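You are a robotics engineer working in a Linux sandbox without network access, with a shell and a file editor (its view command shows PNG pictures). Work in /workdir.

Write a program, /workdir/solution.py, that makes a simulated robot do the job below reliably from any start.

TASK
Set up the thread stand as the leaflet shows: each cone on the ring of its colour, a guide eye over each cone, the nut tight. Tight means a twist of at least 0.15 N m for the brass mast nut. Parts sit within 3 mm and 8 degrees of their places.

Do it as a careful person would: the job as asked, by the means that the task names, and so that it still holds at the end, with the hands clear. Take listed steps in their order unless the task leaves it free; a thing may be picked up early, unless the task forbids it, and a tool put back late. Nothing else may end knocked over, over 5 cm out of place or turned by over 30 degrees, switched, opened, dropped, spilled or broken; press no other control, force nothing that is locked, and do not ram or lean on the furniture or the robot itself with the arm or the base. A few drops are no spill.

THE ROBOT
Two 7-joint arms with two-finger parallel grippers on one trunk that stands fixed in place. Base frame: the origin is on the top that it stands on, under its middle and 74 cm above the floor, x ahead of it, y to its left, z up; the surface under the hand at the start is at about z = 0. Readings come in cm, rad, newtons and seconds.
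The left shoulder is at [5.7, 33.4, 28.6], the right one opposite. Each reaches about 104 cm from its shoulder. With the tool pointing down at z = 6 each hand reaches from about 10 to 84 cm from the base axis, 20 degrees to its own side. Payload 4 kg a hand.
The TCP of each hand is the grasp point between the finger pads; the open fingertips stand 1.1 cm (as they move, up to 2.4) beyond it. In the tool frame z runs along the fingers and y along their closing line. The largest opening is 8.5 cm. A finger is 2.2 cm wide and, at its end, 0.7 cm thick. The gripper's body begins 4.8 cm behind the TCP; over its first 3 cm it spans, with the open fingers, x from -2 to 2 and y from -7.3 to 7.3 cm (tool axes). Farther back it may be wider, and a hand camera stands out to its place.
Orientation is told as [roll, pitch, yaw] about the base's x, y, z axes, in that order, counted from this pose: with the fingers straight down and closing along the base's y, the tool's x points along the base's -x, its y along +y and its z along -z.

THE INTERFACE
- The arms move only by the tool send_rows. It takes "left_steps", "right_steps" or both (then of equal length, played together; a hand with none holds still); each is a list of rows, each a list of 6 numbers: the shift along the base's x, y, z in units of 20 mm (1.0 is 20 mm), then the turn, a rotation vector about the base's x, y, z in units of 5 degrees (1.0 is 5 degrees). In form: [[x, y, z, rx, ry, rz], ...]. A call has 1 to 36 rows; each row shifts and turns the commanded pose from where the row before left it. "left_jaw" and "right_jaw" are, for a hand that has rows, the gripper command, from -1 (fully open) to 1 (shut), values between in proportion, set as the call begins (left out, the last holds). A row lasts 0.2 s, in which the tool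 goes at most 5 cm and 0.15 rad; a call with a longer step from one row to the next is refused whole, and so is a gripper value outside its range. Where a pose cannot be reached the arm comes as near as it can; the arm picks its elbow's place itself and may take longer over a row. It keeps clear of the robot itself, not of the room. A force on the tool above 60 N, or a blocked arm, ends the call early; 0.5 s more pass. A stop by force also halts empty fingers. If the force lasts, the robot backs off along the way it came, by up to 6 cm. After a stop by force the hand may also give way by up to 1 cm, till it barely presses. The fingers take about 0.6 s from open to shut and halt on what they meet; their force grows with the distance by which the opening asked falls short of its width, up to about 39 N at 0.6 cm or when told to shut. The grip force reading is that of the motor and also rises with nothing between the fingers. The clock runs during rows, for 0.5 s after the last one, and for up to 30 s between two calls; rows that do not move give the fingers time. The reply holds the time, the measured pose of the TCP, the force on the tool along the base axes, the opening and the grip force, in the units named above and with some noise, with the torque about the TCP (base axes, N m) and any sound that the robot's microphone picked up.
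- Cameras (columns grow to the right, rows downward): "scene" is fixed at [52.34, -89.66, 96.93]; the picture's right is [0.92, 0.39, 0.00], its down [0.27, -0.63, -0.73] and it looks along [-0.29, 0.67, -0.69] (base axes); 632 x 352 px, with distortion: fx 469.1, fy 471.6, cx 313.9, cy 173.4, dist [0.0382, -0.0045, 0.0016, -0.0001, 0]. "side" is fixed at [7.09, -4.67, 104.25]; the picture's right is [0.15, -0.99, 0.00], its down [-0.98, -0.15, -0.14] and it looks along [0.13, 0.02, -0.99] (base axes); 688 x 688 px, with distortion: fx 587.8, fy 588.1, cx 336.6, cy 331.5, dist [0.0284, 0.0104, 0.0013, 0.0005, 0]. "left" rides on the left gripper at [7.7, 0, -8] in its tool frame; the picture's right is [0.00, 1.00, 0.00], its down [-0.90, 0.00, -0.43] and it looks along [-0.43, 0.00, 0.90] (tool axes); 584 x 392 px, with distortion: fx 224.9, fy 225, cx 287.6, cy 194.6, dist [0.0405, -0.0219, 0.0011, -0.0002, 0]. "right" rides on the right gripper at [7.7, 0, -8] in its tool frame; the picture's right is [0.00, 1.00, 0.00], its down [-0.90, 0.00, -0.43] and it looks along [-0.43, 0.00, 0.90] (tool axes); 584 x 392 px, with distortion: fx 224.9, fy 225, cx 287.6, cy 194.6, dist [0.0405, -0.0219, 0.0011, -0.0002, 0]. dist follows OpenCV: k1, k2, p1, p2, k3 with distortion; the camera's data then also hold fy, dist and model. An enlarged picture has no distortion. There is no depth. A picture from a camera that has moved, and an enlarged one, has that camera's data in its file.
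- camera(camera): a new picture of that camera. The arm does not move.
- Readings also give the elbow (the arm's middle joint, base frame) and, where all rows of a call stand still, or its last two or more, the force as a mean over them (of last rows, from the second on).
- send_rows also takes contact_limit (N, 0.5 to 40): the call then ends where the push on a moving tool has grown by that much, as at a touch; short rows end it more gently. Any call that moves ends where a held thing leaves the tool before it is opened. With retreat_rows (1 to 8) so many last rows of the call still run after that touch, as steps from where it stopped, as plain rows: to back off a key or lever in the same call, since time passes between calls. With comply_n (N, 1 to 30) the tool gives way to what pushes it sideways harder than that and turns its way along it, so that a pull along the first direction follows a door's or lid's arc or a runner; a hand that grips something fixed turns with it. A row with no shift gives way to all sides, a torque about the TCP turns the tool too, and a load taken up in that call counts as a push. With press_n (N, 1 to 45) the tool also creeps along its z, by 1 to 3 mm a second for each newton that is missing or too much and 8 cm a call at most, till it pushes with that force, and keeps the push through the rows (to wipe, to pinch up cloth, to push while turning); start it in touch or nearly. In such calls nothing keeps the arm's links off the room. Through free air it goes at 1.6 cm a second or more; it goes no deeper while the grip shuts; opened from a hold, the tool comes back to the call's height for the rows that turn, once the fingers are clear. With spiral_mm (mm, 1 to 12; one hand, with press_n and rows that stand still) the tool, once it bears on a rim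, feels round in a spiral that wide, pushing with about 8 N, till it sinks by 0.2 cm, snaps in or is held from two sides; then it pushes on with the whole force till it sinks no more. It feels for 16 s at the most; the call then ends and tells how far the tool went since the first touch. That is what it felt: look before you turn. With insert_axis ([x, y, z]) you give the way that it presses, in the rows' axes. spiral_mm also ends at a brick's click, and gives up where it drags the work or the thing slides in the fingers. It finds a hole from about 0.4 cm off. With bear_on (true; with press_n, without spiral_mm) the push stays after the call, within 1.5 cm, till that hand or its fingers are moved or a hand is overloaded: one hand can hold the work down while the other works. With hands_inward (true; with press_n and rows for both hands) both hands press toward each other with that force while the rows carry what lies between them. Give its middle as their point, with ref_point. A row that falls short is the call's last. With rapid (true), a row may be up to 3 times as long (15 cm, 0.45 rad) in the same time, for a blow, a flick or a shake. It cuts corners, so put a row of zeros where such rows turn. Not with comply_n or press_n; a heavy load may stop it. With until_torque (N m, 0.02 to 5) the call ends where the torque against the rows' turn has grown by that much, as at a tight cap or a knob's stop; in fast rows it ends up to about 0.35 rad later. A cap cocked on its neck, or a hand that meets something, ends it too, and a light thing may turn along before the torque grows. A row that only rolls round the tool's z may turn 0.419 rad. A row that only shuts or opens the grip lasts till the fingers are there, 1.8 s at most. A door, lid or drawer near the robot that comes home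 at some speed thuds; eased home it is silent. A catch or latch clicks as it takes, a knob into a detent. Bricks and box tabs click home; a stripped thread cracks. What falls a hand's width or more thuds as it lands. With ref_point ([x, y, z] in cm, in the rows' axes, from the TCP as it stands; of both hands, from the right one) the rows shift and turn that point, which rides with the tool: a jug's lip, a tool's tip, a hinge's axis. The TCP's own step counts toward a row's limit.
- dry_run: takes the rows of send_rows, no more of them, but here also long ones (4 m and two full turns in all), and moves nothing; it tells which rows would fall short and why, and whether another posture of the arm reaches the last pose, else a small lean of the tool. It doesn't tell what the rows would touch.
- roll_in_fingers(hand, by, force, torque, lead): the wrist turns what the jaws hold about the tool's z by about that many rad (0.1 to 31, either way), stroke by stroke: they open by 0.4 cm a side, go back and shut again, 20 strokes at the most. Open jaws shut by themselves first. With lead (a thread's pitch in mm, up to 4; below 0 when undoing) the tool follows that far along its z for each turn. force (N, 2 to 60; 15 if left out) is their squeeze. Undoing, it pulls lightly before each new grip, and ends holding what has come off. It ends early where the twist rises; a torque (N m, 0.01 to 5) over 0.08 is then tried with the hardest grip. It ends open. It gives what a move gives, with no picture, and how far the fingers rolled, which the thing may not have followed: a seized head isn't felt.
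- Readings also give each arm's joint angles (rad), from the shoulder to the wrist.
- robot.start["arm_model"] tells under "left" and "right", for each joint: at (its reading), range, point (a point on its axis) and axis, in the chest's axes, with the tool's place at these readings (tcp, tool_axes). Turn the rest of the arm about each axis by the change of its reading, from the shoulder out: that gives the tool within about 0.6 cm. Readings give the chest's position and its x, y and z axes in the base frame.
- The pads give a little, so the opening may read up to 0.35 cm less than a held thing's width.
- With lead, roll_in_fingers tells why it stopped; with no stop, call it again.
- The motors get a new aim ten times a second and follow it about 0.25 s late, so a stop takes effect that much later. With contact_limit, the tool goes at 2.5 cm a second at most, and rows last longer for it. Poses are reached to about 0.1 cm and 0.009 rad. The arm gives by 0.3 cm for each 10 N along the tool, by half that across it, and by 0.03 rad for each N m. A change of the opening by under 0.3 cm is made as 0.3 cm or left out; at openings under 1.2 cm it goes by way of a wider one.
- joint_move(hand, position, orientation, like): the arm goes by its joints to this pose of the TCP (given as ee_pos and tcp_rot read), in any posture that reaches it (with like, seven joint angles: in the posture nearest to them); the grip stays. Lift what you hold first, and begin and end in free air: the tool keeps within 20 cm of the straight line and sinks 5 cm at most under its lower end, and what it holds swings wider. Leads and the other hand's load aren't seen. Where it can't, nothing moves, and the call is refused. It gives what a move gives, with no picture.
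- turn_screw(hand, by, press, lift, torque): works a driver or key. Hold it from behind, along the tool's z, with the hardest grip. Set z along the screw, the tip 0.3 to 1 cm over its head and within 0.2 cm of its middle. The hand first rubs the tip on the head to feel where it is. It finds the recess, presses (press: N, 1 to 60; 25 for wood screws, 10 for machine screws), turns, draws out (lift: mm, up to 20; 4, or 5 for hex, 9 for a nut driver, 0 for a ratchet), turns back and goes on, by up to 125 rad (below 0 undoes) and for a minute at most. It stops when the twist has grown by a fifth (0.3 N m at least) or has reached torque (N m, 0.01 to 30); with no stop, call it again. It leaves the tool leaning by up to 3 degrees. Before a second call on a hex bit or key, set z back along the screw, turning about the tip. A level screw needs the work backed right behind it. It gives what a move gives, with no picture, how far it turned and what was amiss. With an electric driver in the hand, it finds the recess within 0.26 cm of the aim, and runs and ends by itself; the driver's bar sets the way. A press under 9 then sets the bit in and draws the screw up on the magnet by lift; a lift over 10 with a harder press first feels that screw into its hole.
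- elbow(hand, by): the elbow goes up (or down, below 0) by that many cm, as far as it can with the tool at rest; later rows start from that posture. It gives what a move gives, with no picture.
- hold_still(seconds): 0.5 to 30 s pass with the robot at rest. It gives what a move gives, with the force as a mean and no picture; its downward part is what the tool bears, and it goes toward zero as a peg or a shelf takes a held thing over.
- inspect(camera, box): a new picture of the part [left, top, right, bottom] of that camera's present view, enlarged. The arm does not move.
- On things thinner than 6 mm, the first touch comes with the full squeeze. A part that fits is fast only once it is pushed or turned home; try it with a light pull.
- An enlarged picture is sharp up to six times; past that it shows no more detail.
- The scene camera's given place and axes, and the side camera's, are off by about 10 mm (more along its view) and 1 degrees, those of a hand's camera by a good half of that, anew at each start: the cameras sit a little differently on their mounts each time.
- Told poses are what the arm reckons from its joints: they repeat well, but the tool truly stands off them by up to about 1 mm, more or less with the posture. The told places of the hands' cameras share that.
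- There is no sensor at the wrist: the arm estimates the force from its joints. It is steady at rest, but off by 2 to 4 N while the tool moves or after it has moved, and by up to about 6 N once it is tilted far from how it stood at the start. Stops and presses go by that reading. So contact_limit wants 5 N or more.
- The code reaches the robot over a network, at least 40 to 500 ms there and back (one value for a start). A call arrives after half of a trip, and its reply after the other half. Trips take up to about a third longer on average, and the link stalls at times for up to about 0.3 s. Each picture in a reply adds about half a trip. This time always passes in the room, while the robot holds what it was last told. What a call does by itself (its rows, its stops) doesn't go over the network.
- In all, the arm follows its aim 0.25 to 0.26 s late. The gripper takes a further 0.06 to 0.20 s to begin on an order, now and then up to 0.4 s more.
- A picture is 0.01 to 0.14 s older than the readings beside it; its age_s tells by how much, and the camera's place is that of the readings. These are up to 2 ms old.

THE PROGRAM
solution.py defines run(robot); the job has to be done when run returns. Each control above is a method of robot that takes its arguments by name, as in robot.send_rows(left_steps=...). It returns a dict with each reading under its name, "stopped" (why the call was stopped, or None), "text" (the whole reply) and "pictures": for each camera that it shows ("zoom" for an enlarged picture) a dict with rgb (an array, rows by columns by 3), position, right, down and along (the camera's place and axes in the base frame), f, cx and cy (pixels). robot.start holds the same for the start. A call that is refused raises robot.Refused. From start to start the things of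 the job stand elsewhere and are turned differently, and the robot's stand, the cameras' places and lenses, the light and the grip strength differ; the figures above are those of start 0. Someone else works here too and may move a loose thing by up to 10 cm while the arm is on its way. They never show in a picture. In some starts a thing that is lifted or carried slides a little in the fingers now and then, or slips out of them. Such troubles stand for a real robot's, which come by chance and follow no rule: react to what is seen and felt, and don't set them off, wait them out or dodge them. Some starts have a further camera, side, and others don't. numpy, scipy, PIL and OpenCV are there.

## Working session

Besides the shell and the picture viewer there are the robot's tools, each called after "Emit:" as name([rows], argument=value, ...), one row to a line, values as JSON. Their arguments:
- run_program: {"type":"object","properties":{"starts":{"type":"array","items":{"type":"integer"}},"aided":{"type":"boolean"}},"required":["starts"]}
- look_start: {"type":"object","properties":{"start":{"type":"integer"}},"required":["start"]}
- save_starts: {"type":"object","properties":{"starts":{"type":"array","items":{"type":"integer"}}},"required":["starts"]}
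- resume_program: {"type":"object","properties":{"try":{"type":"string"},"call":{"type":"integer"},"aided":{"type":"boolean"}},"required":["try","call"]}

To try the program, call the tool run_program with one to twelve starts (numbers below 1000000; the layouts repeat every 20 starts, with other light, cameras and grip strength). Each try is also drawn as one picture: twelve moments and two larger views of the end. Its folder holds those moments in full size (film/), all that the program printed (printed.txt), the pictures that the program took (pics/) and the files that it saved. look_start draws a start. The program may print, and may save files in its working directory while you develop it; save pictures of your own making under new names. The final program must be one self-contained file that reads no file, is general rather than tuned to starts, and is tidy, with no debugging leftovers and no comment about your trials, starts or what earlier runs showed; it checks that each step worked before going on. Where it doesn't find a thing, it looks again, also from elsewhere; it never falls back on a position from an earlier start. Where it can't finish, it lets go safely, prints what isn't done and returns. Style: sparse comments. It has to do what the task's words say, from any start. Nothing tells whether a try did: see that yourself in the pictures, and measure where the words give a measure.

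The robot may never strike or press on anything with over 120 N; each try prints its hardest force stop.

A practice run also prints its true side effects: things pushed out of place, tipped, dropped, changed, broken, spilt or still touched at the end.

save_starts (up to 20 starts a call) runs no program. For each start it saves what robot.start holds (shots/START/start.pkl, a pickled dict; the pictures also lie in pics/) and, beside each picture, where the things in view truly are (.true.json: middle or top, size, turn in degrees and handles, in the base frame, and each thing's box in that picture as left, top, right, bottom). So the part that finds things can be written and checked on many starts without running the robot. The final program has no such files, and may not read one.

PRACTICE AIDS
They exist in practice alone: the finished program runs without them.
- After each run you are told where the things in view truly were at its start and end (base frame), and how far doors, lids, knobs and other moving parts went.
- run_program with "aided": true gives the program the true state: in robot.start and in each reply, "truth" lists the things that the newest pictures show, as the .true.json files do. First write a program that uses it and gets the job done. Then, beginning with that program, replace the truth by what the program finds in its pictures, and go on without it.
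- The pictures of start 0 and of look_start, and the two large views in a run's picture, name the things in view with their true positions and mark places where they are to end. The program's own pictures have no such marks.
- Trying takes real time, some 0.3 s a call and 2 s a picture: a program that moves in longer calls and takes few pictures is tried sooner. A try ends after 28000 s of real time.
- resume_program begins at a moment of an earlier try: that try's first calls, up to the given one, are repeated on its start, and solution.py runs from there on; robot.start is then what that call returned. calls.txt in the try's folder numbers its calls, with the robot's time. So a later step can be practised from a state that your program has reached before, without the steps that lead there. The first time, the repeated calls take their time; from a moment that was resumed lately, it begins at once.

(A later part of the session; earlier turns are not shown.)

```bash
cd /workdir/dev; wc -l src/*; cat src/a_head.py src/b_view.py src/c_parts.py src/d_find.py
```

```text
   63 src/a_head.py
   54 src/b_view.py
  102 src/c_parts.py
  233 src/d_find.py
  131 src/d_fit.py
   60 src/e_room.py
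  266 src/f_arm.py
  196 src/g_scene.py
  307 src/h_job.py
  305 src/i_job.py
   86 src/y_dbg.py
 1803 total
"""Set up the thread stand: washers, holders, cones, mast, guide and nut, in the leaflet's order.

Lengths are in cm, angles in rad. A hand's pose is (x, y, z, yaw, lean), lean being a turn about the closing line.
"""
from collections import Counter
from dataclasses import dataclass, replace
from itertools import islice, product

import cv2
import numpy as np
from scipy.optimize import least_squares
from scipy.spatial.transform import Rotation

HANDS = {"left": 1, "right": -1}
UP = np.array([0.0, 0.0, 1.0])
FINGERS_DOWN = np.diag([-1.0, 1.0, -1.0])
HAND_CAMERA = np.array([7.7, 0.0, -8.0])
THIRD = 2 * np.pi / 3
SIXTH = np.pi / 3

RING_COLOURS = ("blue", "red", "yellow")
DISC_TOP, DISC_RADIUS = 1.4, 9.4
RING_RADII = (2.2, 3.485)
PIN_CIRCLE, PIN_TOP = 5.4, 5.4
SOCKET_TOP, SOCKET_FLOOR, SOCKET_FLATS = 4.0, 1.4, 1.226
MAST_LENGTH, MAST_SHOULDER, MAST_FLATS, MAST_FOOT_IN_BLOCK = 18.65, 16.0, 1.2, 0.8
LEAFLET_WIDTH, LEAFLET_RUN, LEAFLET_HEIGHT, LEAFLET_DEPTH = 42.0, 14.2, 26.5, 19.3


class Trouble(Exception):
    """A step did not work."""


def heading(angle):
    return np.stack([np.cos(angle), np.sin(angle), np.zeros_like(angle, dtype=float)], -1)


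def wrap(angle, period=2 * np.pi):
    return (angle + period / 2) % period - period / 2


def apart(a, b):
    return float(np.hypot(a[0] - b[0], a[1] - b[1]))


def turn_matrix(vector):
    return Rotation.from_rotvec(vector).as_matrix()


def turn_between(start, end):
    return Rotation.from_matrix(end @ start.T).as_rotvec()


def tool_axes(pose):
    pose = np.asarray(pose, float)
    return Rotation.from_euler("yz", pose[..., [4, 3]]).as_matrix() @ FINGERS_DOWN


def finger_reach(opening):
    """How far the fingertips stand beyond the TCP."""
    return np.sqrt(5.68**2 - (opening / 2 - 0.55) ** 2) - 3.22


# Pictures


class View:
    """A picture and its camera; `mount` corrects the told place and axes in the camera's own frame."""

    def __init__(self, picture, mount=None):
        self.rgb = cv2.GaussianBlur(np.asarray(picture["rgb"], np.float32), (0, 0), 0.7)
        self.size = np.array(self.rgb.shape[1::-1])
        self.focal = np.array([picture["f"], picture.get("fy", picture["f"])])
        self.middle = np.array([picture["cx"], picture["cy"]])
        self.lens = np.array(picture.get("dist", np.zeros(5)), float)
        self.told_place = np.array(picture["position"], float)
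        axes = np.column_stack([picture["right"], picture["down"], picture["along"]])
        self.told_axes = Rotation.from_matrix(axes).as_matrix()
        self.remount(np.zeros(6) if mount is None else mount)

    def remount(self, mount):
        self.place = self.told_place + self.told_axes @ mount[:3]
        self.axes = self.told_axes @ turn_matrix(mount[3:])
        return self

    def project(self, points):
        local = (np.asarray(points, float) - self.place) @ self.axes
        flat = local[..., :2] / np.maximum(local[..., 2:], 1e-3)
        if self.lens.any():
            k1, k2, p1, p2 = self.lens[:4]
            a, b = flat[..., 0], flat[..., 1]
            r2 = np.minimum(a * a + b * b, 3.0)
            gain = 1 + k1 * r2 + k2 * r2 * r2
            flat = np.stack([a * gain + 2 * p1 * a * b + p2 * (r2 + 2 * a * a),
                             b * gain + p1 * (r2 + 2 * b * b) + 2 * p2 * a * b], -1)
        return flat * self.focal + self.middle

    def on_level(self, pixels, z):
        flat = (np.asarray(pixels, float) - self.middle) / self.focal
        rays = np.concatenate([flat, np.ones(flat.shape[:-1] + (1,))], -1) @ self.axes.T
        return self.place + rays * (self.place[2] - z) / np.maximum(-rays[..., 2:], 0.05)

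    def inside(self, pixels, border=1):
        return ((pixels >= border) & (pixels <= self.size - 1 - border)).all(-1)

    def sample(self, pixels, image=None):
        """Image values at the pixels; NaN outside the picture."""
        image = self.rgb if image is None else image
        flat = np.clip(pixels, -9, 9999).astype(np.float32).reshape(-1, 2)
        padded = np.resize(flat, (len(flat) // 512 + 1, 512, 2))
        values = cv2.remap(image, padded, None, cv2.INTER_LINEAR, borderValue=(np.nan,) * 4)
        return values.reshape((-1,) + image.shape[2:])[:len(flat)].reshape(pixels.shape[:-1] + image.shape[2:])

    def pixels_per_cm(self, point):
        return self.focal[0] / max((point - self.place) @ self.axes[:, 2], 1.0)


# The parts
#
# An outline has a row for each edge point: place, tangent, outward normal, facing and shade. Facing 1 shows only
# from the side that it faces, -1 only from behind. Shade 1 is lighter inside, -1 darker. 0 is either.


def circle(centre, radius, count=16):
    return np.asarray(centre, float) + radius * heading(np.arange(count) * 2 * np.pi / count)


def rim(radius, z, facing=0, shade=0, centre=(0, 0, 0), count=40):
    normals = circle([0, 0, 0], 1, count)
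    return np.c_[centre + radius * normals + z * UP, np.cross(UP, normals), normals, [[facing, shade]] * count]


def ridge(start, end, normal, facing=0, shade=0, count=6):
    along = np.subtract(end, start) / np.linalg.norm(np.subtract(end, start))
    return np.c_[np.linspace(start, end, count + 2)[1:-1], [[*along, *normal, facing, shade]] * count]


def polygon(sides, flats, z, facing=0, shade=0, count=6):
    corners = circle(z * UP, flats / 2 / np.cos(np.pi / sides), sides)
    return np.vstack([ridge(corners[k - 1], corners[k], heading((2 * k - 1) * np.pi / sides), facing, shade, count)
                      for k in range(sides)])


PINS = circle([0, 0, 0], PIN_CIRCLE, 3)
OUTLINES = {
    "washer": [rim(2.695, 0.71, -1, -1, count=60), rim(2.7, 0.1, 1, -1, count=60), rim(0.473, 0.81, count=20)],
    "holder": [rim(0.441, 3.4, 0, -1), rim(1.355, 3.4), rim(1.856, 0.02, 1)],
    "cone": [rim(1.038, 10, 0, -1), rim(1.258, 10, -1, 1), rim(1.318, 8.9, 1), rim(2.1, 8.69, 1), rim(2.828, 0.88, 1)],
    "guide": [rim(1.3, 1.515, -1, -1), polygon(6, 0.95, 1.6, count=3),
              *(rim(0.46, 0.53, 0, 1, pin, 20) for pin in PINS), *(rim(0.227, 0.59, 0, -1, pin, 12) for pin in PINS)],
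    "nut": [rim(0.322, 1.45, 0, -1, count=30), rim(1.2, 1.45, count=50)],
    "block": [polygon(4, 6.45, 0.75, -1, count=12), polygon(4, 6.45, 0.05, 1, count=12), rim(1.9, 3.55, 1, count=30)],
    "mast": [polygon(6, MAST_FLATS, MAST_SHOULDER), rim(0.2, MAST_LENGTH, count=16)],
    "base": [*(rim(radius, DISC_TOP, 0, shade, pin, 48) for pin in PINS for radius, shade in zip(RING_RADII, (1, -1))),
             rim(9.405, 1.1, -1, 1, count=90), polygon(6, SOCKET_FLATS, SOCKET_TOP, 0, -1, 4)],
    "held mast": [rim(0.2, MAST_LENGTH, 1, 1, count=24), rim(0.2, MAST_LENGTH, -1, count=24), polygon(6, MAST_FLATS, 0.2, 1, count=10),
                  *(ridge([-0.346, 0.6 * side, 0.3], [-0.346, 0.6 * side, 12], [-0.5, 0.866 * side, 0], count=20)
                    for side in (-1, 1))],
}
OUTLINES = {name: np.vstack(rows) for name, rows in OUTLINES.items()}


@dataclass
class Kind:
    """`posts` are the (radius, top) that fill it, `period` its turn symmetry (0 if round); it is gripped with the
    fingertips at height `tips`, where it is `width` wide, by asking for an opening `squeeze` less than that."""
    posts: list
    period: float = 0.0
    tips: float = 0.0
    width: float = 0.0
    squeeze: float = 1.0

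    @property
    def height(self):
        return self.posts[-1][1]

    @property
    def radius(self):
        return self.posts[0][0]

    @property
    def narrowest(self):
        """A smaller opening means empty fingers; that of soft felt tells nothing."""
        return self.width - 0.8 if self.height > 1 else 0.0


KINDS = {
    "washer": Kind([(2.7, 0.8)], 0, 0.18, 5.4, 0.55),
    "holder": Kind([(1.85, 1.7), (1.6, 3.4)], 0, 1.2, 3.55),
    "cone": Kind([(2.85, 4.5), (2.5, 9), (1.3, 10)], 0, 6.0, 4.8),
    "mast": Kind([(0.75, MAST_LENGTH)], SIXTH, 13.6, MAST_FLATS),
    "guide": Kind([(6.2, 0.6), (1.3, 1.6)], THIRD, 0.7, 2.6),
    "nut": Kind([(1.3, 1.45)], 0, 0.35, 2.6),
    "block": Kind([(4.6, 0.8), (1.9, 3.6)], np.pi / 2),
    "base": Kind([(DISC_RADIUS, DISC_TOP), (1.45, SOCKET_TOP)], THIRD),
}


@dataclass(eq=False)
class Thing:
    """A thing standing upright with the middle of its foot at `place`."""
    kind: str
    place: np.ndarray
    yaw: float = 0.0
    colour: str = ""
    score: float = 0.0

    @property
    def axes(self):
        return turn_matrix(self.yaw * UP)

    def posts(self):
        x, y, z = self.place
        posts = [(x, y, radius, z if z > PIN_TOP else 0, z + top) for radius, top in KINDS[self.kind].posts]
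        if self.kind == "base":
            posts += [(*pin[:2], 0.4, 0, PIN_TOP) for pin in self.place + PINS @ self.axes.T]
        return posts


# Finding things from afar

CORNERS = np.array([[0, 0], [1, 0], [1, 1], [0, 1]])


def log_colours(view, points):
    return np.log(view.sample(view.project(points)) + 6)


def typical(values):
    values = values.reshape(-1, values.shape[-1])
    values = values[~np.isnan(values).any(1)]
    return np.median(values, 0) if len(values) else np.full(values.shape[1], np.nan)


def colour_name(tint):
    """The name of a log colour taken relative to a grey."""
    red, green, blue = tint
    if red - green > 0.6 and red - blue > 0.5:
        return "red"
    if min(red, green) - blue > 0.4:
        return "yellow"
    if blue - red > 0.25 and blue - green > 0.2:
        return "blue"
    if green - red > 0.2 and green - blue > 0.15:
        return "green"
    return ""


class Level:
    """A view redrawn from above on the level plane at height z, in log colours."""

    def __init__(self, view, z, cell=0.125):
        corners = view.on_level(view.size * CORNERS, z)[:, :2]
        span = 1.7 * (view.place[2] - z)
        self.low = np.maximum(corners.min(0), view.place[:2] - span)
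        high = np.maximum(np.minimum(corners.max(0), view.place[:2] + span), self.low + 1)
        self.z, self.cell = z, cell
        x, y = (np.arange(a, b, cell) for a, b in zip(self.low, high))
        self.colours = log_colours(view, np.stack(np.broadcast_arrays(x[:, None], y[None, :], z), -1))
        self.light = self.colours.mean(2)

    def around(self, image, radius, count):
        pad = int(radius / self.cell) + 2
        wide = np.pad(image, pad, constant_values=np.nan)
        rows, columns = image.shape
        steps = np.round(circle([0, 0, 0], radius / self.cell, count)[:, :2]).astype(int) + pad
        return np.stack([wide[i:i + rows, j:j + columns] for i, j in steps])

    def peaks(self, contrasts, spare, least, most=12):
        """Places where all but `spare` of the contrasts exceed `least`, with their scores."""
        contrasts = np.sort(np.nan_to_num(contrasts, nan=-0.1), axis=0)
        score = cv2.GaussianBlur(contrasts[spare:spare + 3].mean(0), (0, 0), 1.0)
        width = int(2.0 / self.cell) | 1
        tops = np.argwhere((score == cv2.dilate(score, np.ones((width, width)))) & (contrasts[spare] > least))
        tops = sorted(tops, key=lambda top: -score[tuple(top)])[:most]
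        return [(np.r_[self.low + top * self.cell, self.z], float(score[tuple(top)])) for top in tops]


def ground_colour(view, place, radius):
    return typical(log_colours(view, circle([place[0], place[1], 0], radius, 24)))


def on_foot(top, kind):
    return top - KINDS[kind].height * UP


def find_washers(view):
    level = Level(view, 0.5, 0.2)
    contrasts = level.around(level.light, 3.3, 16) - level.around(level.light, 2.1, 16)
    for place, score in level.peaks(contrasts, 3, 0.12):
        face = log_colours(view, np.vstack([circle(place, radius) for radius in (1.1, 1.6, 2.1)]))
        tint = typical(face) - ground_colour(view, place, 3.6)
        uneven = np.nanmedian(np.abs(face - typical(face)))
        FEAT("washer", place, score, tint.mean(), np.ptp(tint), tint[0] - tint[2], uneven)
        if -1.3 < tint.mean() < -0.25 and np.ptp(tint) < 0.3 and uneven < 0.12:
            yield Thing("washer", place * [1, 1, 0], score=score)


def find_bored(view, kind, face_radius):
    """Places where a plain top face surrounds a dark bore, with the face's colour relative to the table."""
    level = Level(view, KINDS[kind].height)
    bore = cv2.GaussianBlur(level.light, (0, 0), 1.0)
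    for place, score in level.peaks(level.around(level.light, face_radius, 12) - bore, 0, 0.2):
        face = log_colours(view, np.vstack([circle(place, face_radius * share) for share in (0.85, 1.15)]))
        if np.isnan(face).any():
            continue
        rim = log_colours(view, circle(place, 2.2 * face_radius + 0.3)).mean(1)
        drop = np.nanquantile(typical(face).mean() - np.r_[rim, typical(face).mean()], 0.75)
        yield place, score, typical(face) - ground_colour(view, place, 4.5), float(face.std(0).max()), drop


def find_holders(view):
    for place, score, tint, uneven, drop in find_bored(view, "holder", 0.9):
        FEAT("holder", place, score, tint.mean(), tint[0] - tint[2], tint[1] - tint[2], uneven, drop)
        if score > 0.7 and tint.mean() > 0.15 and 0 < tint[0] - tint[2] < 0.65 and uneven < 0.14 and drop > 0.2:
            yield Thing("holder", on_foot(place, "holder"), score=score)


def find_nuts(view):
    for place, score, tint, uneven, drop in find_bored(view, "nut", 0.75):
        outside = typical(log_colours(view, circle(place, 2.3))) - ground_colour(view, place, 4.5)
        FEAT("nut", place, score, tint.mean(), tint[0] - tint[2], tint[1] - tint[2], uneven, outside[0] - outside[2])
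        if tint[0] - tint[2] > 0.7 and tint[1] - tint[2] > 0.5 and uneven < 0.25 and outside[0] - outside[2] < 0.3:
            yield Thing("nut", on_foot(place, "nut"), score=score)


def cone_colour(view, top):
    """The commonest colour of the thread under a cone's white tube, and its share."""
    white = typical(log_colours(view, circle(top, 1.14)))
    names = [colour_name(tint) for tint in log_colours(view, circle(top - UP, 1.8, 24)) - white]
    colour = max(("green", *RING_COLOURS), key=names.count)
    return colour, names.count(colour) / len(names)


def find_cones(view):
    level = Level(view, KINDS["cone"].height, 0.08)
    pale = level.colours.min(2)
    contrasts = level.around(pale, 1.14, 16) - np.maximum(level.around(pale, 0.75, 16), level.around(pale, 0.3, 16))
    for place, score in level.peaks(contrasts, 2, 0.2):
        colour, share = cone_colour(view, place)
        FEAT("cone", place, score, share)
        if score > 0.35 and share > 0.35:
            yield Thing("cone", on_foot(place, "cone"), colour=colour, score=score)


def find_guides(view):
    level = Level(view, 1.1)
    contrasts = level.around(level.light, 2.0, 16) - level.around(level.light, 0.7, 16)
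    yaws = np.radians(np.arange(0, 120, 2.0))
    along = heading(yaws[:, None, None] + THIRD * np.arange(3)[:, None])
    across = np.cross(UP, along)
    for place, _ in level.peaks(contrasts, 7, 0.2):
        best = (0, None, None)
        for dx, dy in product(np.arange(-0.4, 0.5, 0.2), repeat=2):
            hub = np.array([place[0] + dx, place[1] + dy, 0.45])
            arms = hub + along * np.array([2.6, 3.4, 4.2])[:, None]
            light = [log_colours(view, points).mean(-1) for points in
                     (arms, arms + 0.8 * across, arms - 0.8 * across, hub + PIN_CIRCLE * along + 0.33 * across,
                      hub + PIN_CIRCLE * along - 0.33 * across)]
            dark = np.nan_to_num(np.minimum(light[1], light[2]) - light[0]).mean(2)
            eyes = np.nan_to_num(np.minimum(light[3], light[4]) - light[0][..., 2:])[..., 0]
            scores = np.sort(np.minimum(dark, 0.6) + np.minimum(eyes, 1.5) / 2, axis=1) @ [0.2, 0.6, 0.2]
            scores = np.where(np.median(dark, axis=1) > 0.15, scores, 0)
            best = max(best, (scores.max(), hub, yaws[scores.argmax()]), key=lambda entry: entry[0])
        FEAT("guide", place, best[0])
        if best[0] > 0.55:
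            yield Thing("guide", best[1] * [1, 1, 0], best[2], score=best[0])


def find_blocks(view):
    level = Level(view, 0.8, 0.25)
    warm = level.colours[..., 0] - level.colours[..., 2]
    contrasts = level.around(warm, 2.7, 16) - level.around(warm, 5.2, 16)
    sides = heading(np.radians(np.arange(0, 90, 3.0))[:, None, None] + np.arange(4)[:, None] * np.pi / 2)
    rim = np.array([-2.75, -1.4, 0, 1.4, 2.75])[:, None] * np.cross(UP, sides)
    for place, _ in level.peaks(contrasts, 5, 0.35):
        best = (0, None)
        for dx, dy in product(np.arange(-0.9, 1.0, 0.3), repeat=2):
            middle = place + [dx, dy, 0]
            inner, outer = (log_colours(view, middle + rim + sides * reach) @ [1, 0, -1] for reach in (2.8, 3.8))
            score = np.sort(np.nan_to_num(inner - outer).reshape(len(sides), -1), axis=1)[:, 4:9].mean(1).max()
            best = max(best, (score, middle), key=lambda entry: entry[0])
        if best[1] is None:
            continue
        tint = typical(log_colours(view, circle(best[1], 2.6))) - ground_colour(view, best[1], 5.5)
        FEAT("block", place, best[0], tint[0] - tint[2], tint[0] - tint[1])
        if best[0] > 0.55 and 0.1 < tint[0] - tint[1] < 0.7:
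            yield Thing("block", best[1] * [1, 1, 0], score=best[0])


def ring_colour(view, centre):
    white = typical(log_colours(view, circle(centre, 3.8)))
    red, green, blue = typical(log_colours(view, circle(centre, 3.1))) - white
    leads = {"red": red - green, "yellow": green - blue, "blue": blue - green}
    return max(leads, key=leads.get)


def find_bases(view):
    """A pale disc with three rings; its yaw points to one of the pins."""
    level = Level(view, DISC_TOP, 0.25)
    pale = level.colours.min(2)
    yaws = np.radians(np.arange(0, 120, 3.0))
    pins = PIN_CIRCLE * heading(yaws[:, None, None] + THIRD * np.arange(3)[:, None])
    for place, _ in level.peaks(level.around(pale, 9.0, 24) - level.around(pale, 10.2, 24), 10, 0.15, 4):
        outside, inside = (log_colours(view, pins + circle(place, radius)).min(-1) for radius in (3.85, 3.0))
        scores = np.clip(np.nan_to_num(outside - inside), -0.4, 0.4).mean((1, 2))
        FEAT("base", place, scores.max())
        if scores.max() > 0.07:
            yield Thing("base", place * [1, 1, 0], yaws[scores.argmax()], score=scores.max())


FINDERS = {"washer": find_washers, "holder": find_holders, "cone": find_cones, "guide": find_guides,
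           "nut": find_nuts, "block": find_blocks}


def leaflet_scores(views, guesses):
    """How well a pale board stands out along its outline, for each guess (x, y, yaw) of its lower edge."""
    half, shares = LEAFLET_WIDTH / 2, np.linspace(0.08, 0.92, 6)
    length = np.hypot(LEAFLET_RUN, LEAFLET_HEIGHT)
    slope = np.array([LEAFLET_RUN, 0, LEAFLET_HEIGHT]) / length
    sideways = np.array([0, 1.0, 0])
    edges = [(slope * height + sideways * half * (2 * share - 1), slope * way)
             for height, way in ((0, -1), (length, 1)) for share in shares]
    edges += [(slope * length * share + sideways * half * way, sideways * way) for way in (-1, 1) for share in shares]
    spots, outward = np.array(edges).transpose(1, 0, 2)
    local = np.stack([spots - 1.2 * outward, spots + 1.6 * outward])
    local[..., 2] = np.maximum(local[..., 2], 0)
    along = heading(guesses[:, 2])[:, None, None]
    points = (np.c_[guesses[:, :2], np.zeros(len(guesses))][:, None, None] + local[..., :1] * along
              + local[..., 1:2] * np.cross(UP, along) + local[..., 2:] * UP)
    total = np.zeros(len(guesses))
    for view in views:
        pale = view.sample(view.project(points), np.log(view.rgb.min(2) + 6))
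        contrast = np.clip(np.nan_to_num(pale[:, 0] - pale[:, 1]), -0.4, 0.4)
        facing = np.einsum("nj,nj->n", view.place - points[:, 0, 0], slope[0] * UP - slope[2] * along[:, 0, 0]) > 3
        total += contrast.mean(1) * facing
    return total / 0.4


def find_leaflet(views, near):
    """The middle of the lower edge and the yaw of the leaflet that faces a point."""
    yaws, depths, offsets = np.meshgrid(np.radians(np.arange(-100, 101, 4)), np.arange(12, 46, 1.5), np.arange(-30, 31, 2))
    yaws, depths, offsets = yaws.ravel(), depths.ravel()[:, None], offsets.ravel()[:, None]
    guesses = np.c_[(near + depths * heading(yaws) + offsets * heading(yaws + np.pi / 2))[:, :2], yaws]
    for shrink in (1, 0.5, 0.25):
        scores = leaflet_scores(views, guesses)
        nudges = np.array(list(product((-1, 0, 1), repeat=3))) * [1, 1, 0.04] * shrink
        guesses = (guesses[np.argsort(-scores)[:30], None] + nudges).reshape(-1, 3)
    scores = leaflet_scores(views, guesses)
    return tuple(guesses[scores.argmax()]), scores.max()
```

```bash
cd /workdir/dev; cat src/d_fit.py src/e_room.py src/f_arm.py
```

```text
# Fitting outlines

FINEST_STEP = 0.1


@dataclass
class Frame:
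    """Where an outline lies; `match` is the share of its visible edge points that the pictures bear out."""
    place: np.ndarray
    axes: np.ndarray
    match: float = 0.0

    @property
    def yaw(self):
        return float(np.arctan2(self.axes[1, 0], self.axes[0, 0]))

    def moved(self, twists, pivot=0.0):
        """Shifted, turned about the point at height `pivot`, and stretched along y, all in its own axes."""
        axes = self.axes @ turn_matrix(twists[..., 3:6]) * (1 + twists[..., None, 6:] * [0, 1, 0])
        return Frame(self.place + (twists[..., :3] + pivot * UP) @ self.axes.T - pivot * axes[..., 2], axes)

    def points(self, local):
        return self.place[..., None, :] + local @ np.swapaxes(self.axes, -1, -2)


def visible_rows(view, outline, frame, cover):
    points, normals = frame.points(outline[:, :3]), outline[:, 6:9] @ frame.axes.T
    rays = view.place - points
    lengths = np.linalg.norm(rays, axis=1, keepdims=True)
    level = rays - np.outer(rays @ frame.axes[:, 2], frame.axes[:, 2])
    facing = np.sum(normals * level, 1) / np.maximum(np.linalg.norm(level, axis=1), 1e-6)
    shows = ((outline[:, 9] == 0) | (outline[:, 9] * facing > 0.05)) & view.inside(view.project(points), 4)
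    steps = np.linspace(0, 1, 48)[:, None, None] ** 1.5 * (lengths - 4.3) + 0.3
    return outline[shows & (cover.gap(points + steps * rays / lengths).min(0) > 0)]


def outline_contrast(view, rows, frames, width):
    inside, outside = (log_colours(view, frames.points(rows[:, :3] + way * width * rows[:, 6:9])) for way in (-1, 1))
    change = np.nan_to_num(inside - outside)
    contrast = np.where(rows[:, 10] == 0, np.abs(change).max(-1), (change * rows[:, 10:11]).max(-1))
    return np.minimum(contrast, 0.5).mean(1)


def search_outline(views, visible, frame, span, pivot):
    """The frame within `span` (three shifts, three turns, a stretch) at which the outline has the most contrast."""
    offsets = np.vstack(visible)[:, :3] - pivot * UP
    levers = np.r_[1, 1, 1, [np.linalg.norm(np.cross(axis, offsets), axis=1).max() for axis in np.eye(3)], np.abs(offsets[:, 1]).max()]
    step = FINEST_STEP
    while np.prod(2 * np.ceil(span * levers / step) + 1) > 4000:
        step *= 1.25
    counts = np.ceil(span * levers / step)
    guesses = np.array(list(product(*(np.arange(-count, count + 1) for count in counts)))) * step / levers
    nudges = np.array(list(product(*((-1, 0, 1) if count else (0,) for count in counts)))) / levers
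    while True:
        frames = frame.moved(guesses, pivot)
        scores = sum(outline_contrast(view, rows[::len(rows) // 120 + 1], frames, 0.8 * step)
                     for view, rows in zip(views, visible) if len(rows))
        if step < 0.7 * FINEST_STEP:
            return frame.moved(guesses[scores.argmax()], pivot)
        step /= 2
        guesses = (guesses[np.argsort(-scores)[:8], None] + nudges * step).reshape(-1, 7)


def find_edges(view, rows, frame, window):
    """For each row the strongest edge within `window` pixels: of the clear ones the points, pixels and normals."""
    pixels, ahead, outward = (view.project(frame.points(rows[:, :3] + 0.01 * way)) for way in (0, rows[:, 3:6], rows[:, 6:9]))
    normals = (ahead - pixels)[:, ::-1] * [1, -1]
    normals *= (np.sign(np.sum(normals * (outward - pixels), 1)) / np.linalg.norm(normals, axis=1))[:, None]
    along = normals[:, ::-1] * [1, -1]
    offsets = np.arange(-window - 1.5, window + 1.6, 0.5)
    line = pixels[:, None] + offsets[:, None] * normals[:, None]
    colours = np.mean([view.sample(line + shift * along[:, None]) for shift in (-1.5, 0, 1.5)], axis=0)
    change = np.nan_to_num(colours[:, :-4] - colours[:, 4:])
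    strength = np.linalg.norm(change, axis=2) * ((change.max(2) + change.min(2)) * rows[:, 10:11] >= 0)
    peak = (strength[:, 1:-1] >= strength[:, :-2]) & (strength[:, 1:-1] > strength[:, 2:])
    best = (peak * strength[:, 1:-1] / (1 + (offsets[3:-3] / window) ** 2)).argmax(1)
    every = np.arange(len(rows))
    before, top, after = (strength[every, best + k] for k in range(3))
    found = offsets[best + 3] + 0.25 * np.clip((before - after) / np.minimum(before - 2 * top + after, -1e-6), -1, 1)
    clear = peak[every, best] & (top > 2.5 + 0.04 * np.nan_to_num(colours[every, best + 3]).mean(1))
    return rows[clear, :3], (pixels + found[:, None] * normals)[clear], normals[clear]


def edge_misses(views, edges, frame):
    return np.concatenate([np.sum((view.project(frame.points(points)) - pixels) * normals, 1)
                           for view, (points, pixels, normals) in zip(views, edges)])


def soften(misses, softness):
    """Residuals in which stray edges count little, and many edge points as a few dozen."""
    return np.sign(misses) * np.sqrt(np.log1p((misses / softness) ** 2) * 40 / max(len(misses), 40))


def refine_outline(views, visible, frame, freedom, pivot):
    basis = np.diag(freedom)[freedom > 0]
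    sharpness = np.mean([view.pixels_per_cm(frame.place + pivot * UP) for view in views])
    shares = np.zeros(len(basis))
    for reach in (0.1, 0.05, 0.025, 0):
        window = np.ceil(max(reach * sharpness, 3))
        edges = [find_edges(view, rows, frame.moved(shares @ basis, pivot), window) for view, rows in zip(views, visible)]
        shares = least_squares(lambda trial: np.r_[soften(edge_misses(views, edges, frame.moved(trial @ basis, pivot)), window / 4), trial],
                               shares, max_nfev=15).x
    fitted = frame.moved(shares @ basis, pivot)
    close = np.abs(edge_misses(views, edges, fitted)) < 0.8 + 0.012 * sharpness
    fitted.match = close.sum() / sum(len(rows) for rows in visible)
    SHOW(views, visible, fitted, edges)
    return fitted


def fit_mount(views, edges, frame, turn_freedom):
    """A thing's frame and the camera's mount that agree best with its edges in several views, and the miss in pixels."""
    def unpack(shares):
        return frame.moved(np.r_[shares[:2], 0, 0, 0, turn_freedom * shares[2], 0]), shares[3:] * np.repeat([1.0, 0.015], 3)

    def misses(fitted, mount):
        return edge_misses([view.remount(mount) for view in views], edges, fitted)

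    best = unpack(least_squares(lambda shares: np.r_[misses(*unpack(shares)), shares], np.zeros(9), loss="soft_l1").x)
    return *best, float(np.median(np.abs(misses(*best))))


def fit_outline(views, outline, frame, span, freedom, cover, pivot=0.0):
    """Search within `span`, then fit to the edges; `freedom` tells how far each shift and turn is likely to go."""
    for stage, limits in ((search_outline, span), (refine_outline, freedom)):
        visible = [visible_rows(view, outline, frame, cover) for view in views]
        if len(visible[0]) < 16:
            return Frame(frame.place, frame.axes)
        frame = stage(views, visible, frame, np.r_[limits, 0.0][:7], pivot)
    return frame


# Clearances

ROBOT_POSTS = [(0, 0, 5.6, 0, 7), (3, 0, 3.8, 7, 17), (-2, 0, 4.2, 7, 17), (-7, 0, 4.5, 7, 17), (0, 0, 2.6, 0, 120),
               (6, 33, 5.0, 0, 20), (6, 33, 7.0, 21, 35), (6, -33, 5.0, 0, 20), (6, -33, 7.0, 21, 35)]


def hand_balls(opening):
    """Balls (x, y, z, radius) in the tool frame that fill the hand and wrist."""
    half, tip = opening / 2, finger_reach(opening)
    balls = [(0, 0, -7, 2.2), (0, 0, -11.5, 4.2), (0, 0, -16, 4.2), (0, 0, -21, 4.5), (0, 0, -26, 4.8),
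             (0, 0, -31, 6), (5.5, 0, -15, 2.4)]
    for side in (-1, 1):
        balls += [(0, 2.5 * side, -7, 2.2), (-4.2, side, -9.6, 1.6), (-4.2, side, -11, 1.6),
                  (6.8, 1.1 * side, -9.8, 1.9), (9.0, 1.1 * side, -8.8, 1.9), (5.5, 2.8 * side, -15, 2.4),
                  (0, (half + 0.75) * side, tip - 3.1, 1.2)]
        for x in (-1, 1):
            balls += [(0.75 * x, (half + 0.35) * side, tip - 0.35, 0.38), (0.4 * x, (half + 0.7) * side, tip - 1.6, 0.8),
                      (0.6 * x, (half + 1.85) * side, tip - 5.1, 1.3), (0.7 * x, 5.3 * side, -7, 1.5)]
    return np.array(balls)


@dataclass
class Obstacles:
    """Upright posts (x, y, radius, foot, top), balls (x, y, z, radius) and leaflets (x, y, yaw) backed by a wall."""
    posts: list
    balls: list
    leaflets: list

    def wall_gap(self, points):
        gaps = [LEAFLET_DEPTH - (points - [x, y, 0]) @ heading(yaw) for x, y, yaw in self.leaflets[:1]]
        return gaps[0] if gaps else np.full(points.shape[:-1], 99.0)

    def gap(self, points):
        x, y, z = np.moveaxis(points, -1, 0)
        gap = self.wall_gap(points) - 1.5
        for px, py, radius, foot, top in self.posts:
            out, over = np.hypot(x - px, y - py) - radius, np.maximum(z - top, foot - z if foot else -99)
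            gap = np.minimum(gap, np.where((out > 0) & (over > 0), np.hypot(out, over), np.maximum(out, over)))
        for ball in self.balls:
            gap = np.minimum(gap, np.linalg.norm(points - ball[:3], axis=-1) - ball[3])
        for px, py, yaw in self.leaflets:
            offset = points - [px, py, 0]
            depth, across = offset @ heading(yaw), np.abs(offset @ heading(yaw + np.pi / 2))
            face = (z * LEAFLET_RUN - depth * LEAFLET_HEIGHT) / np.hypot(LEAFLET_RUN, LEAFLET_HEIGHT)
            gap = np.minimum(gap, np.maximum.reduce([face, across - LEAFLET_WIDTH / 2, z - LEAFLET_HEIGHT]) - 1.0)
        return gap

    def clearance(self, poses, opening, load=()):
        """For each pose, the least gap of the hand and its load (balls about the TCP, upright) to anything."""
        poses, balls = np.atleast_2d(poses), hand_balls(opening)
        points = poses[:, None, :3] + np.einsum("nij,kj->nki", tool_axes(poses), balls[:, :3])
        gaps = self.gap(points) - balls[:, 3]
        bulky = balls[:, 3] > 1.4
        gaps[:, bulky] = np.minimum(gaps[:, bulky], points[:, bulky, 2] - balls[bulky, 3])
        if len(load):
            load = np.array(load)
            gaps = np.hstack([gaps, self.gap(poses[:, None, :3] + load[:, :3]) - load[:, 3]])
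        return gaps.min(1)


# Motion

WRIST_BACK = 31.0
WRIST_SPAN = (25.0, 71.5)
ELBOW_REACH = 49.0
TWIST_RANGE = np.radians([8, 318])


def raised(poses, by):
    return poses + by * np.eye(5)[2]


def at_height(poses, z):
    return np.c_[poses[:, :2], z, poses[:, 3:]]


class Rig:
    """The robot with its newest readings."""

    def __init__(self, robot):
        self.robot = robot
        self.readings = robot.start

    def call(self, control, **arguments):
        try:
            reply = getattr(self.robot, control)(**arguments)
        except self.robot.Refused as refusal:
            raise Trouble(f"{control} was refused: {refusal}") from refusal
        if "left_ee_pos" in reply:
            self.readings = reply
        return reply


class Arm:
    def __init__(self, rig, name):
        self.rig, self.name, self.side = rig, name, HANDS[name]
        start = rig.robot.start
        self.shoulder = np.add(start["chest position"], start["arm_model"][name]["point"][1])
        self.lens = start["pictures"][name]
        self.mount = np.zeros(6)
        self.calibrated = self.emptied = False
        self.aim, self.aim_axes = self.place, self.axes

    def read(self, what):
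        return np.array(self.rig.readings[f"{self.name}_{what}"], float)

    @property
    def place(self):
        return self.read("ee_pos")

    @property
    def axes(self):
        return Rotation.from_euler("xyz", self.read("tcp_rot")).as_matrix() @ FINGERS_DOWN

    @property
    def opening(self):
        return float(self.read("opening"))

    @property
    def pose(self):
        """The commanded pose."""
        yaw = np.arctan2(-self.aim_axes[0, 1], self.aim_axes[1, 1])
        lean = np.arctan2(-self.aim_axes[:, 2] @ heading(yaw), -self.aim_axes[2, 2])
        return np.r_[self.aim, yaw, lean]

    def balls(self):
        """Balls that fill the arm as it stands."""
        elbow, wrist = self.read("elbow"), self.place - WRIST_BACK * self.axes[:, 2]
        links = np.vstack([np.linspace(self.shoulder, elbow, 6)[1:], np.linspace(elbow, wrist, 5)[1:]])
        hand = np.linspace(wrist, self.place - 6 * self.axes[:, 2], 4)
        return [np.r_[point, 7.0] for point in links] + [np.r_[point, 10.0] for point in hand]

    @property
    def elbow_sag(self):
        """How far the elbow is below the highest place that it could have."""
        elbow, axis = self.read("elbow") - self.shoulder, self.place - WRIST_BACK * self.axes[:, 2] - self.shoulder
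        axis /= np.linalg.norm(axis)
        out = elbow - (elbow @ axis) * axis
        return float(np.linalg.norm(out) * np.hypot(*axis[:2]) - out[2])

    def to_polar(self, poses):
        """(radius, bearing, z, twist, lean) about the shoulder; the last joint bounds the twist."""
        poses = np.asarray(poses, float)
        dx, dy = poses[..., 0] - self.shoulder[0], poses[..., 1] - self.shoulder[1]
        bearing = np.arctan2(dy, dx)
        twist = (self.side * (poses[..., 3] - bearing) + 0.3) % (2 * np.pi) - 0.3
        return np.stack([np.hypot(dx, dy), bearing, poses[..., 2], twist, poses[..., 4]], -1)

    def from_polar(self, polar):
        radius, bearing, z, twist, lean = np.moveaxis(np.asarray(polar, float), -1, 0)
        return np.stack([self.shoulder[0] + radius * np.cos(bearing), self.shoulder[1] + radius * np.sin(bearing),
                         z, bearing + self.side * twist, lean], -1)

    def reach_margin(self, poses):
        poses = np.atleast_2d(poses)
        span = np.linalg.norm(poses[:, :3] - WRIST_BACK * tool_axes(poses)[:, :, 2] - self.shoulder, axis=1)
        return np.minimum(span - WRIST_SPAN[0], WRIST_SPAN[1] - span)

    def can_take(self, poses):
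        twist = self.to_polar(np.atleast_2d(poses))[:, 3]
        return (self.reach_margin(poses) > 0) & (twist >= TWIST_RANGE[0]) & (twist <= TWIST_RANGE[1])

    def trace(self, corners):
        """Poses a row apart along a line through polar corners."""
        poses = []
        for start, end in zip(corners, corners[1:]):
            fine = self.from_polar(np.linspace(start, end, 9))
            shift = np.linalg.norm(np.diff(fine[:, :3], axis=0), axis=1).max() * 8
            turn = np.hypot(*(fine[-1, 3:] - fine[0, 3:]))
            if shift > 0.02 or turn > 0.002:
                poses.append(self.from_polar(np.linspace(start, end, int(max(shift / 3.5, turn / 0.135)) + 2)[1:]))
        return np.vstack(poses) if poses else self.from_polar(corners[-1:])

    def routes(self, goal, obstacles, opening, load, floor):
        """Ways to the goal that rise, swing round the shoulder and come down: clear and short ones first."""
        start, end = self.to_polar(self.pose), self.to_polar(goal)
        expected = np.pi - 0.3 - self.read("joint angles")[6]
        start[3] = expected + wrap(start[3] - expected)
        ends = np.array([self.pose, goal])
        least = min(0.3, *(obstacles.clearance(ends, opening, load) - 0.2))
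        wanted = min(3.0, *(obstacles.clearance(at_height(ends, np.maximum(ends[:, 2], floor)), opening, load) - 0.2))
        ranked = []
        for rise, radius, timing, slope in product((0, 4, 9, 16, 24), (None, 30, 24, 19, 38), (0.5, 0, 1), (0, 1)):
            if slope and abs(start[2] - end[2]) < 5:
                continue
            first, last = start.copy(), end.copy()
            first[2], last[2] = np.maximum([start[2], end[2]] if slope else [max(start[2], end[2])] * 2, floor) + rise
            out, back = first.copy(), last.copy()
            if radius:
                out[0] = back[0] = radius
            if timing == 0.5:
                middle = [out, back]
            else:
                turned = (out if timing == 0 else back).copy()
                turned[3:] = (back if timing == 0 else out)[3:]
                middle = [out, turned, back]
            path = self.trace([start, first, *middle, last, end])
            gaps = obstacles.clearance(path, opening, load)
            short = min(self.reach_margin(path).min() - min(0, *self.reach_margin(ends)), 0)
            cost = len(path) + 60 * (wanted - gaps[path[:, 2] > floor - 0.1].min(initial=wanted)) - 40 * short + 10 * slope
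            if gaps.min() > least:
                ranked.append((cost, len(ranked), path))
                if len(ranked) == 1 and cost == len(path):
                    yield ranked.pop()[2]
        yield from (path for _, _, path in sorted(ranked)[:5])

    def rows(self, poses, start=None):
        places = np.vstack([self.aim if start is None else start[:3], np.asarray(poses)[:, :3]])
        axes = [self.aim_axes if start is None else tool_axes(start), *tool_axes(poses)]
        turns = np.degrees([turn_between(a, b) for a, b in zip(axes, axes[1:])])
        return np.hstack([np.diff(places, axis=0) / 2, turns / 5]).tolist()

    def falls_short(self, poses):
        picks = np.unique(np.linspace(0, len(poses) - 1, 36).round().astype(int))
        reply = self.rig.call("dry_run", **{f"{self.name}_steps": self.rows(poses[picks])})
        DRY(self, reply)
        return "fall short" in reply["text"]

    def follow(self, poses, opening=None, **options):
        """Send the hand through the poses; False if it was stopped or fell short."""
        poses = np.atleast_2d(poses)
        if opening is not None:
            options[f"{self.name}_jaw"] = float(np.clip(1 - opening / 4.25, -1, 1))
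        for first in range(0, len(poses), 36):
            leg, origin = poses[first:first + 36], self.aim
            reply = self.rig.call("send_rows", **{f"{self.name}_steps": self.rows(leg)}, **options)
            self.aim, self.aim_axes = leg[-1, :3].copy(), tool_axes(leg[-1])
            miss, twist = self.place - self.aim, turn_between(self.aim_axes, self.axes)
            dbg("    move", self.name, leg[-1], "miss", miss, twist * 1000, "F", self.read("contact_force"), "sag %.0f" % self.elbow_sag, "E", self.read("elbow").round(), "o", self.opening, (reply["stopped"] or "")[:200], reply.get("sound", ""))
            self.emptied |= "left the tool" in (reply["stopped"] or "")
            if reply["stopped"] or np.linalg.norm(miss) > 0.6 or np.linalg.norm(twist) > 0.04:
                self.resync(origin if "contact_limit" in options else None)
                return False
            self.aim = self.aim + 0.2 * miss
            self.aim_axes = turn_matrix(0.2 * twist) @ self.aim_axes
        return True

    def resync(self, origin=None):
        """After a stop the commanded pose is where the tool got to, on the line from `origin` if it kept to one."""
        place = self.place
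        if origin is not None and np.linalg.norm(self.aim - origin) > 0.01:
            along = (self.aim - origin) / np.linalg.norm(self.aim - origin)
            on_line = origin + along * ((place - origin) @ along)
            if np.linalg.norm(on_line - place) < 0.3 and np.linalg.norm(turn_between(self.aim_axes, self.axes)) < 0.02:
                self.aim = on_line
                return
        self.aim, self.aim_axes = place, self.axes

    def line(self, goal, step=2.5):
        start = self.pose
        change = np.array(goal, float) - start
        change[3] = wrap(change[3])
        count = int(max(np.linalg.norm(change[:3]) / step, np.hypot(*change[3:]) / 0.12)) + 1
        return start + np.linspace(0, 1, count + 1)[1:, None] * change

    def slide(self, goal, step=2.5, **options):
        return self.follow(self.line(goal, step), **options)

    def shift_to(self, z, step=2.5, **options):
        goal = self.pose
        goal[2] = z
        return self.slide(goal, step, **options)

    def set_jaws(self, opening):
        self.emptied = False
        self.follow([self.pose] * (3 + int(abs(opening - self.opening) / 2.5)), opening)

    def feel_down(self, width, force):
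        """Feel for a hole in a spiral `width` mm wide, and push into it."""
        reply = self.rig.call("send_rows", **{f"{self.name}_steps": [[0] * 6] * 3}, press_n=force, spiral_mm=width,
                              insert_axis=[0, 0, -1])
        dbg("    spiral", reply["text"][-300:])
        self.resync()

    def mind_elbow(self, obstacles):
        """Put the elbow up again where it has swung far out, or toward a wall."""
        if self.elbow_sag > (0.4 if obstacles.wall_gap(self.read("elbow")) < 18 else 8):
            dbg("    ELBOW wall gap %.1f sag %.1f" % (obstacles.wall_gap(self.read("elbow")), self.elbow_sag))
            self.rig.call("elbow", hand=self.name, by=self.elbow_sag + 0.5)
            dbg("    ELBOW raised, wall gap %.1f sag now %.1f" % (obstacles.wall_gap(self.read("elbow")), self.elbow_sag), self.place - self.aim)
            self.resync()

    def follow_route(self, path, obstacles, opening):
        if obstacles.wall_gap(self.shoulder) > ELBOW_REACH:
            return self.follow(path, opening)
        for first in range(0, len(path), 2):
            if not self.follow(path[first:first + 2], opening):
                return False
            self.mind_elbow(obstacles)
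        return True

    def travel(self, goal, obstacles, load=(), floor=0.0, then=None, opening=None, reshape=None):
        """Go to the goal by a clear route, reshaped if that is in reach, from which the poses `then` are in reach too."""
        self.mind_elbow(obstacles)
        width = max(self.opening, opening or 0)
        for route in islice(self.routes(np.asarray(goal, float), obstacles, width, load, floor), 3):
            for path in (reshape(route), route) if reshape else (route,):
                if not self.falls_short(path if then is None else np.vstack([path, then])):
                    return self.follow_route(path, obstacles, opening)
        return False

    def camera_pose(self, camera, yaw, lean=0.0):
        """The pose that puts the hand's camera at a point."""
        pose = np.array([0, 0, 0, yaw, lean], float)
        pose[:3] = camera - tool_axes(pose) @ HAND_CAMERA
        return pose

    def picture(self, box=None):
        if box is None:
            return View(self.rig.call("camera", camera=self.name)["pictures"][self.name], self.mount)
        return View(self.rig.call("inspect", camera=self.name, box=[int(v) for v in box])["pictures"]["zoom"], self.mount)

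    def look_at(self, points, margin):
        """An enlarged picture of the points with `margin` cm around them."""
        told = np.column_stack([[0, 1, 0], [-0.9026, 0, -0.4305], [-0.4305, 0, 0.9026]])
        right, down, along = (self.axes @ told).T
        view = View(dict(self.lens, position=self.place + self.axes @ HAND_CAMERA, right=right, down=down, along=along),
                    self.mount)
        points = np.atleast_2d(points)
        pixels, pad = view.project(points), margin * view.pixels_per_cm(points.mean(0))
        low, high = pixels.min(0) - pad, pixels.max(0) + pad
        half = view.size / 2 * np.clip(((high - low) / view.size).max(), 1 / 6, 1)
        middle = np.clip((low + high) / 2, half, view.size - half)
        return self.picture([*np.ceil(middle - half), *np.floor(middle + half)])
```

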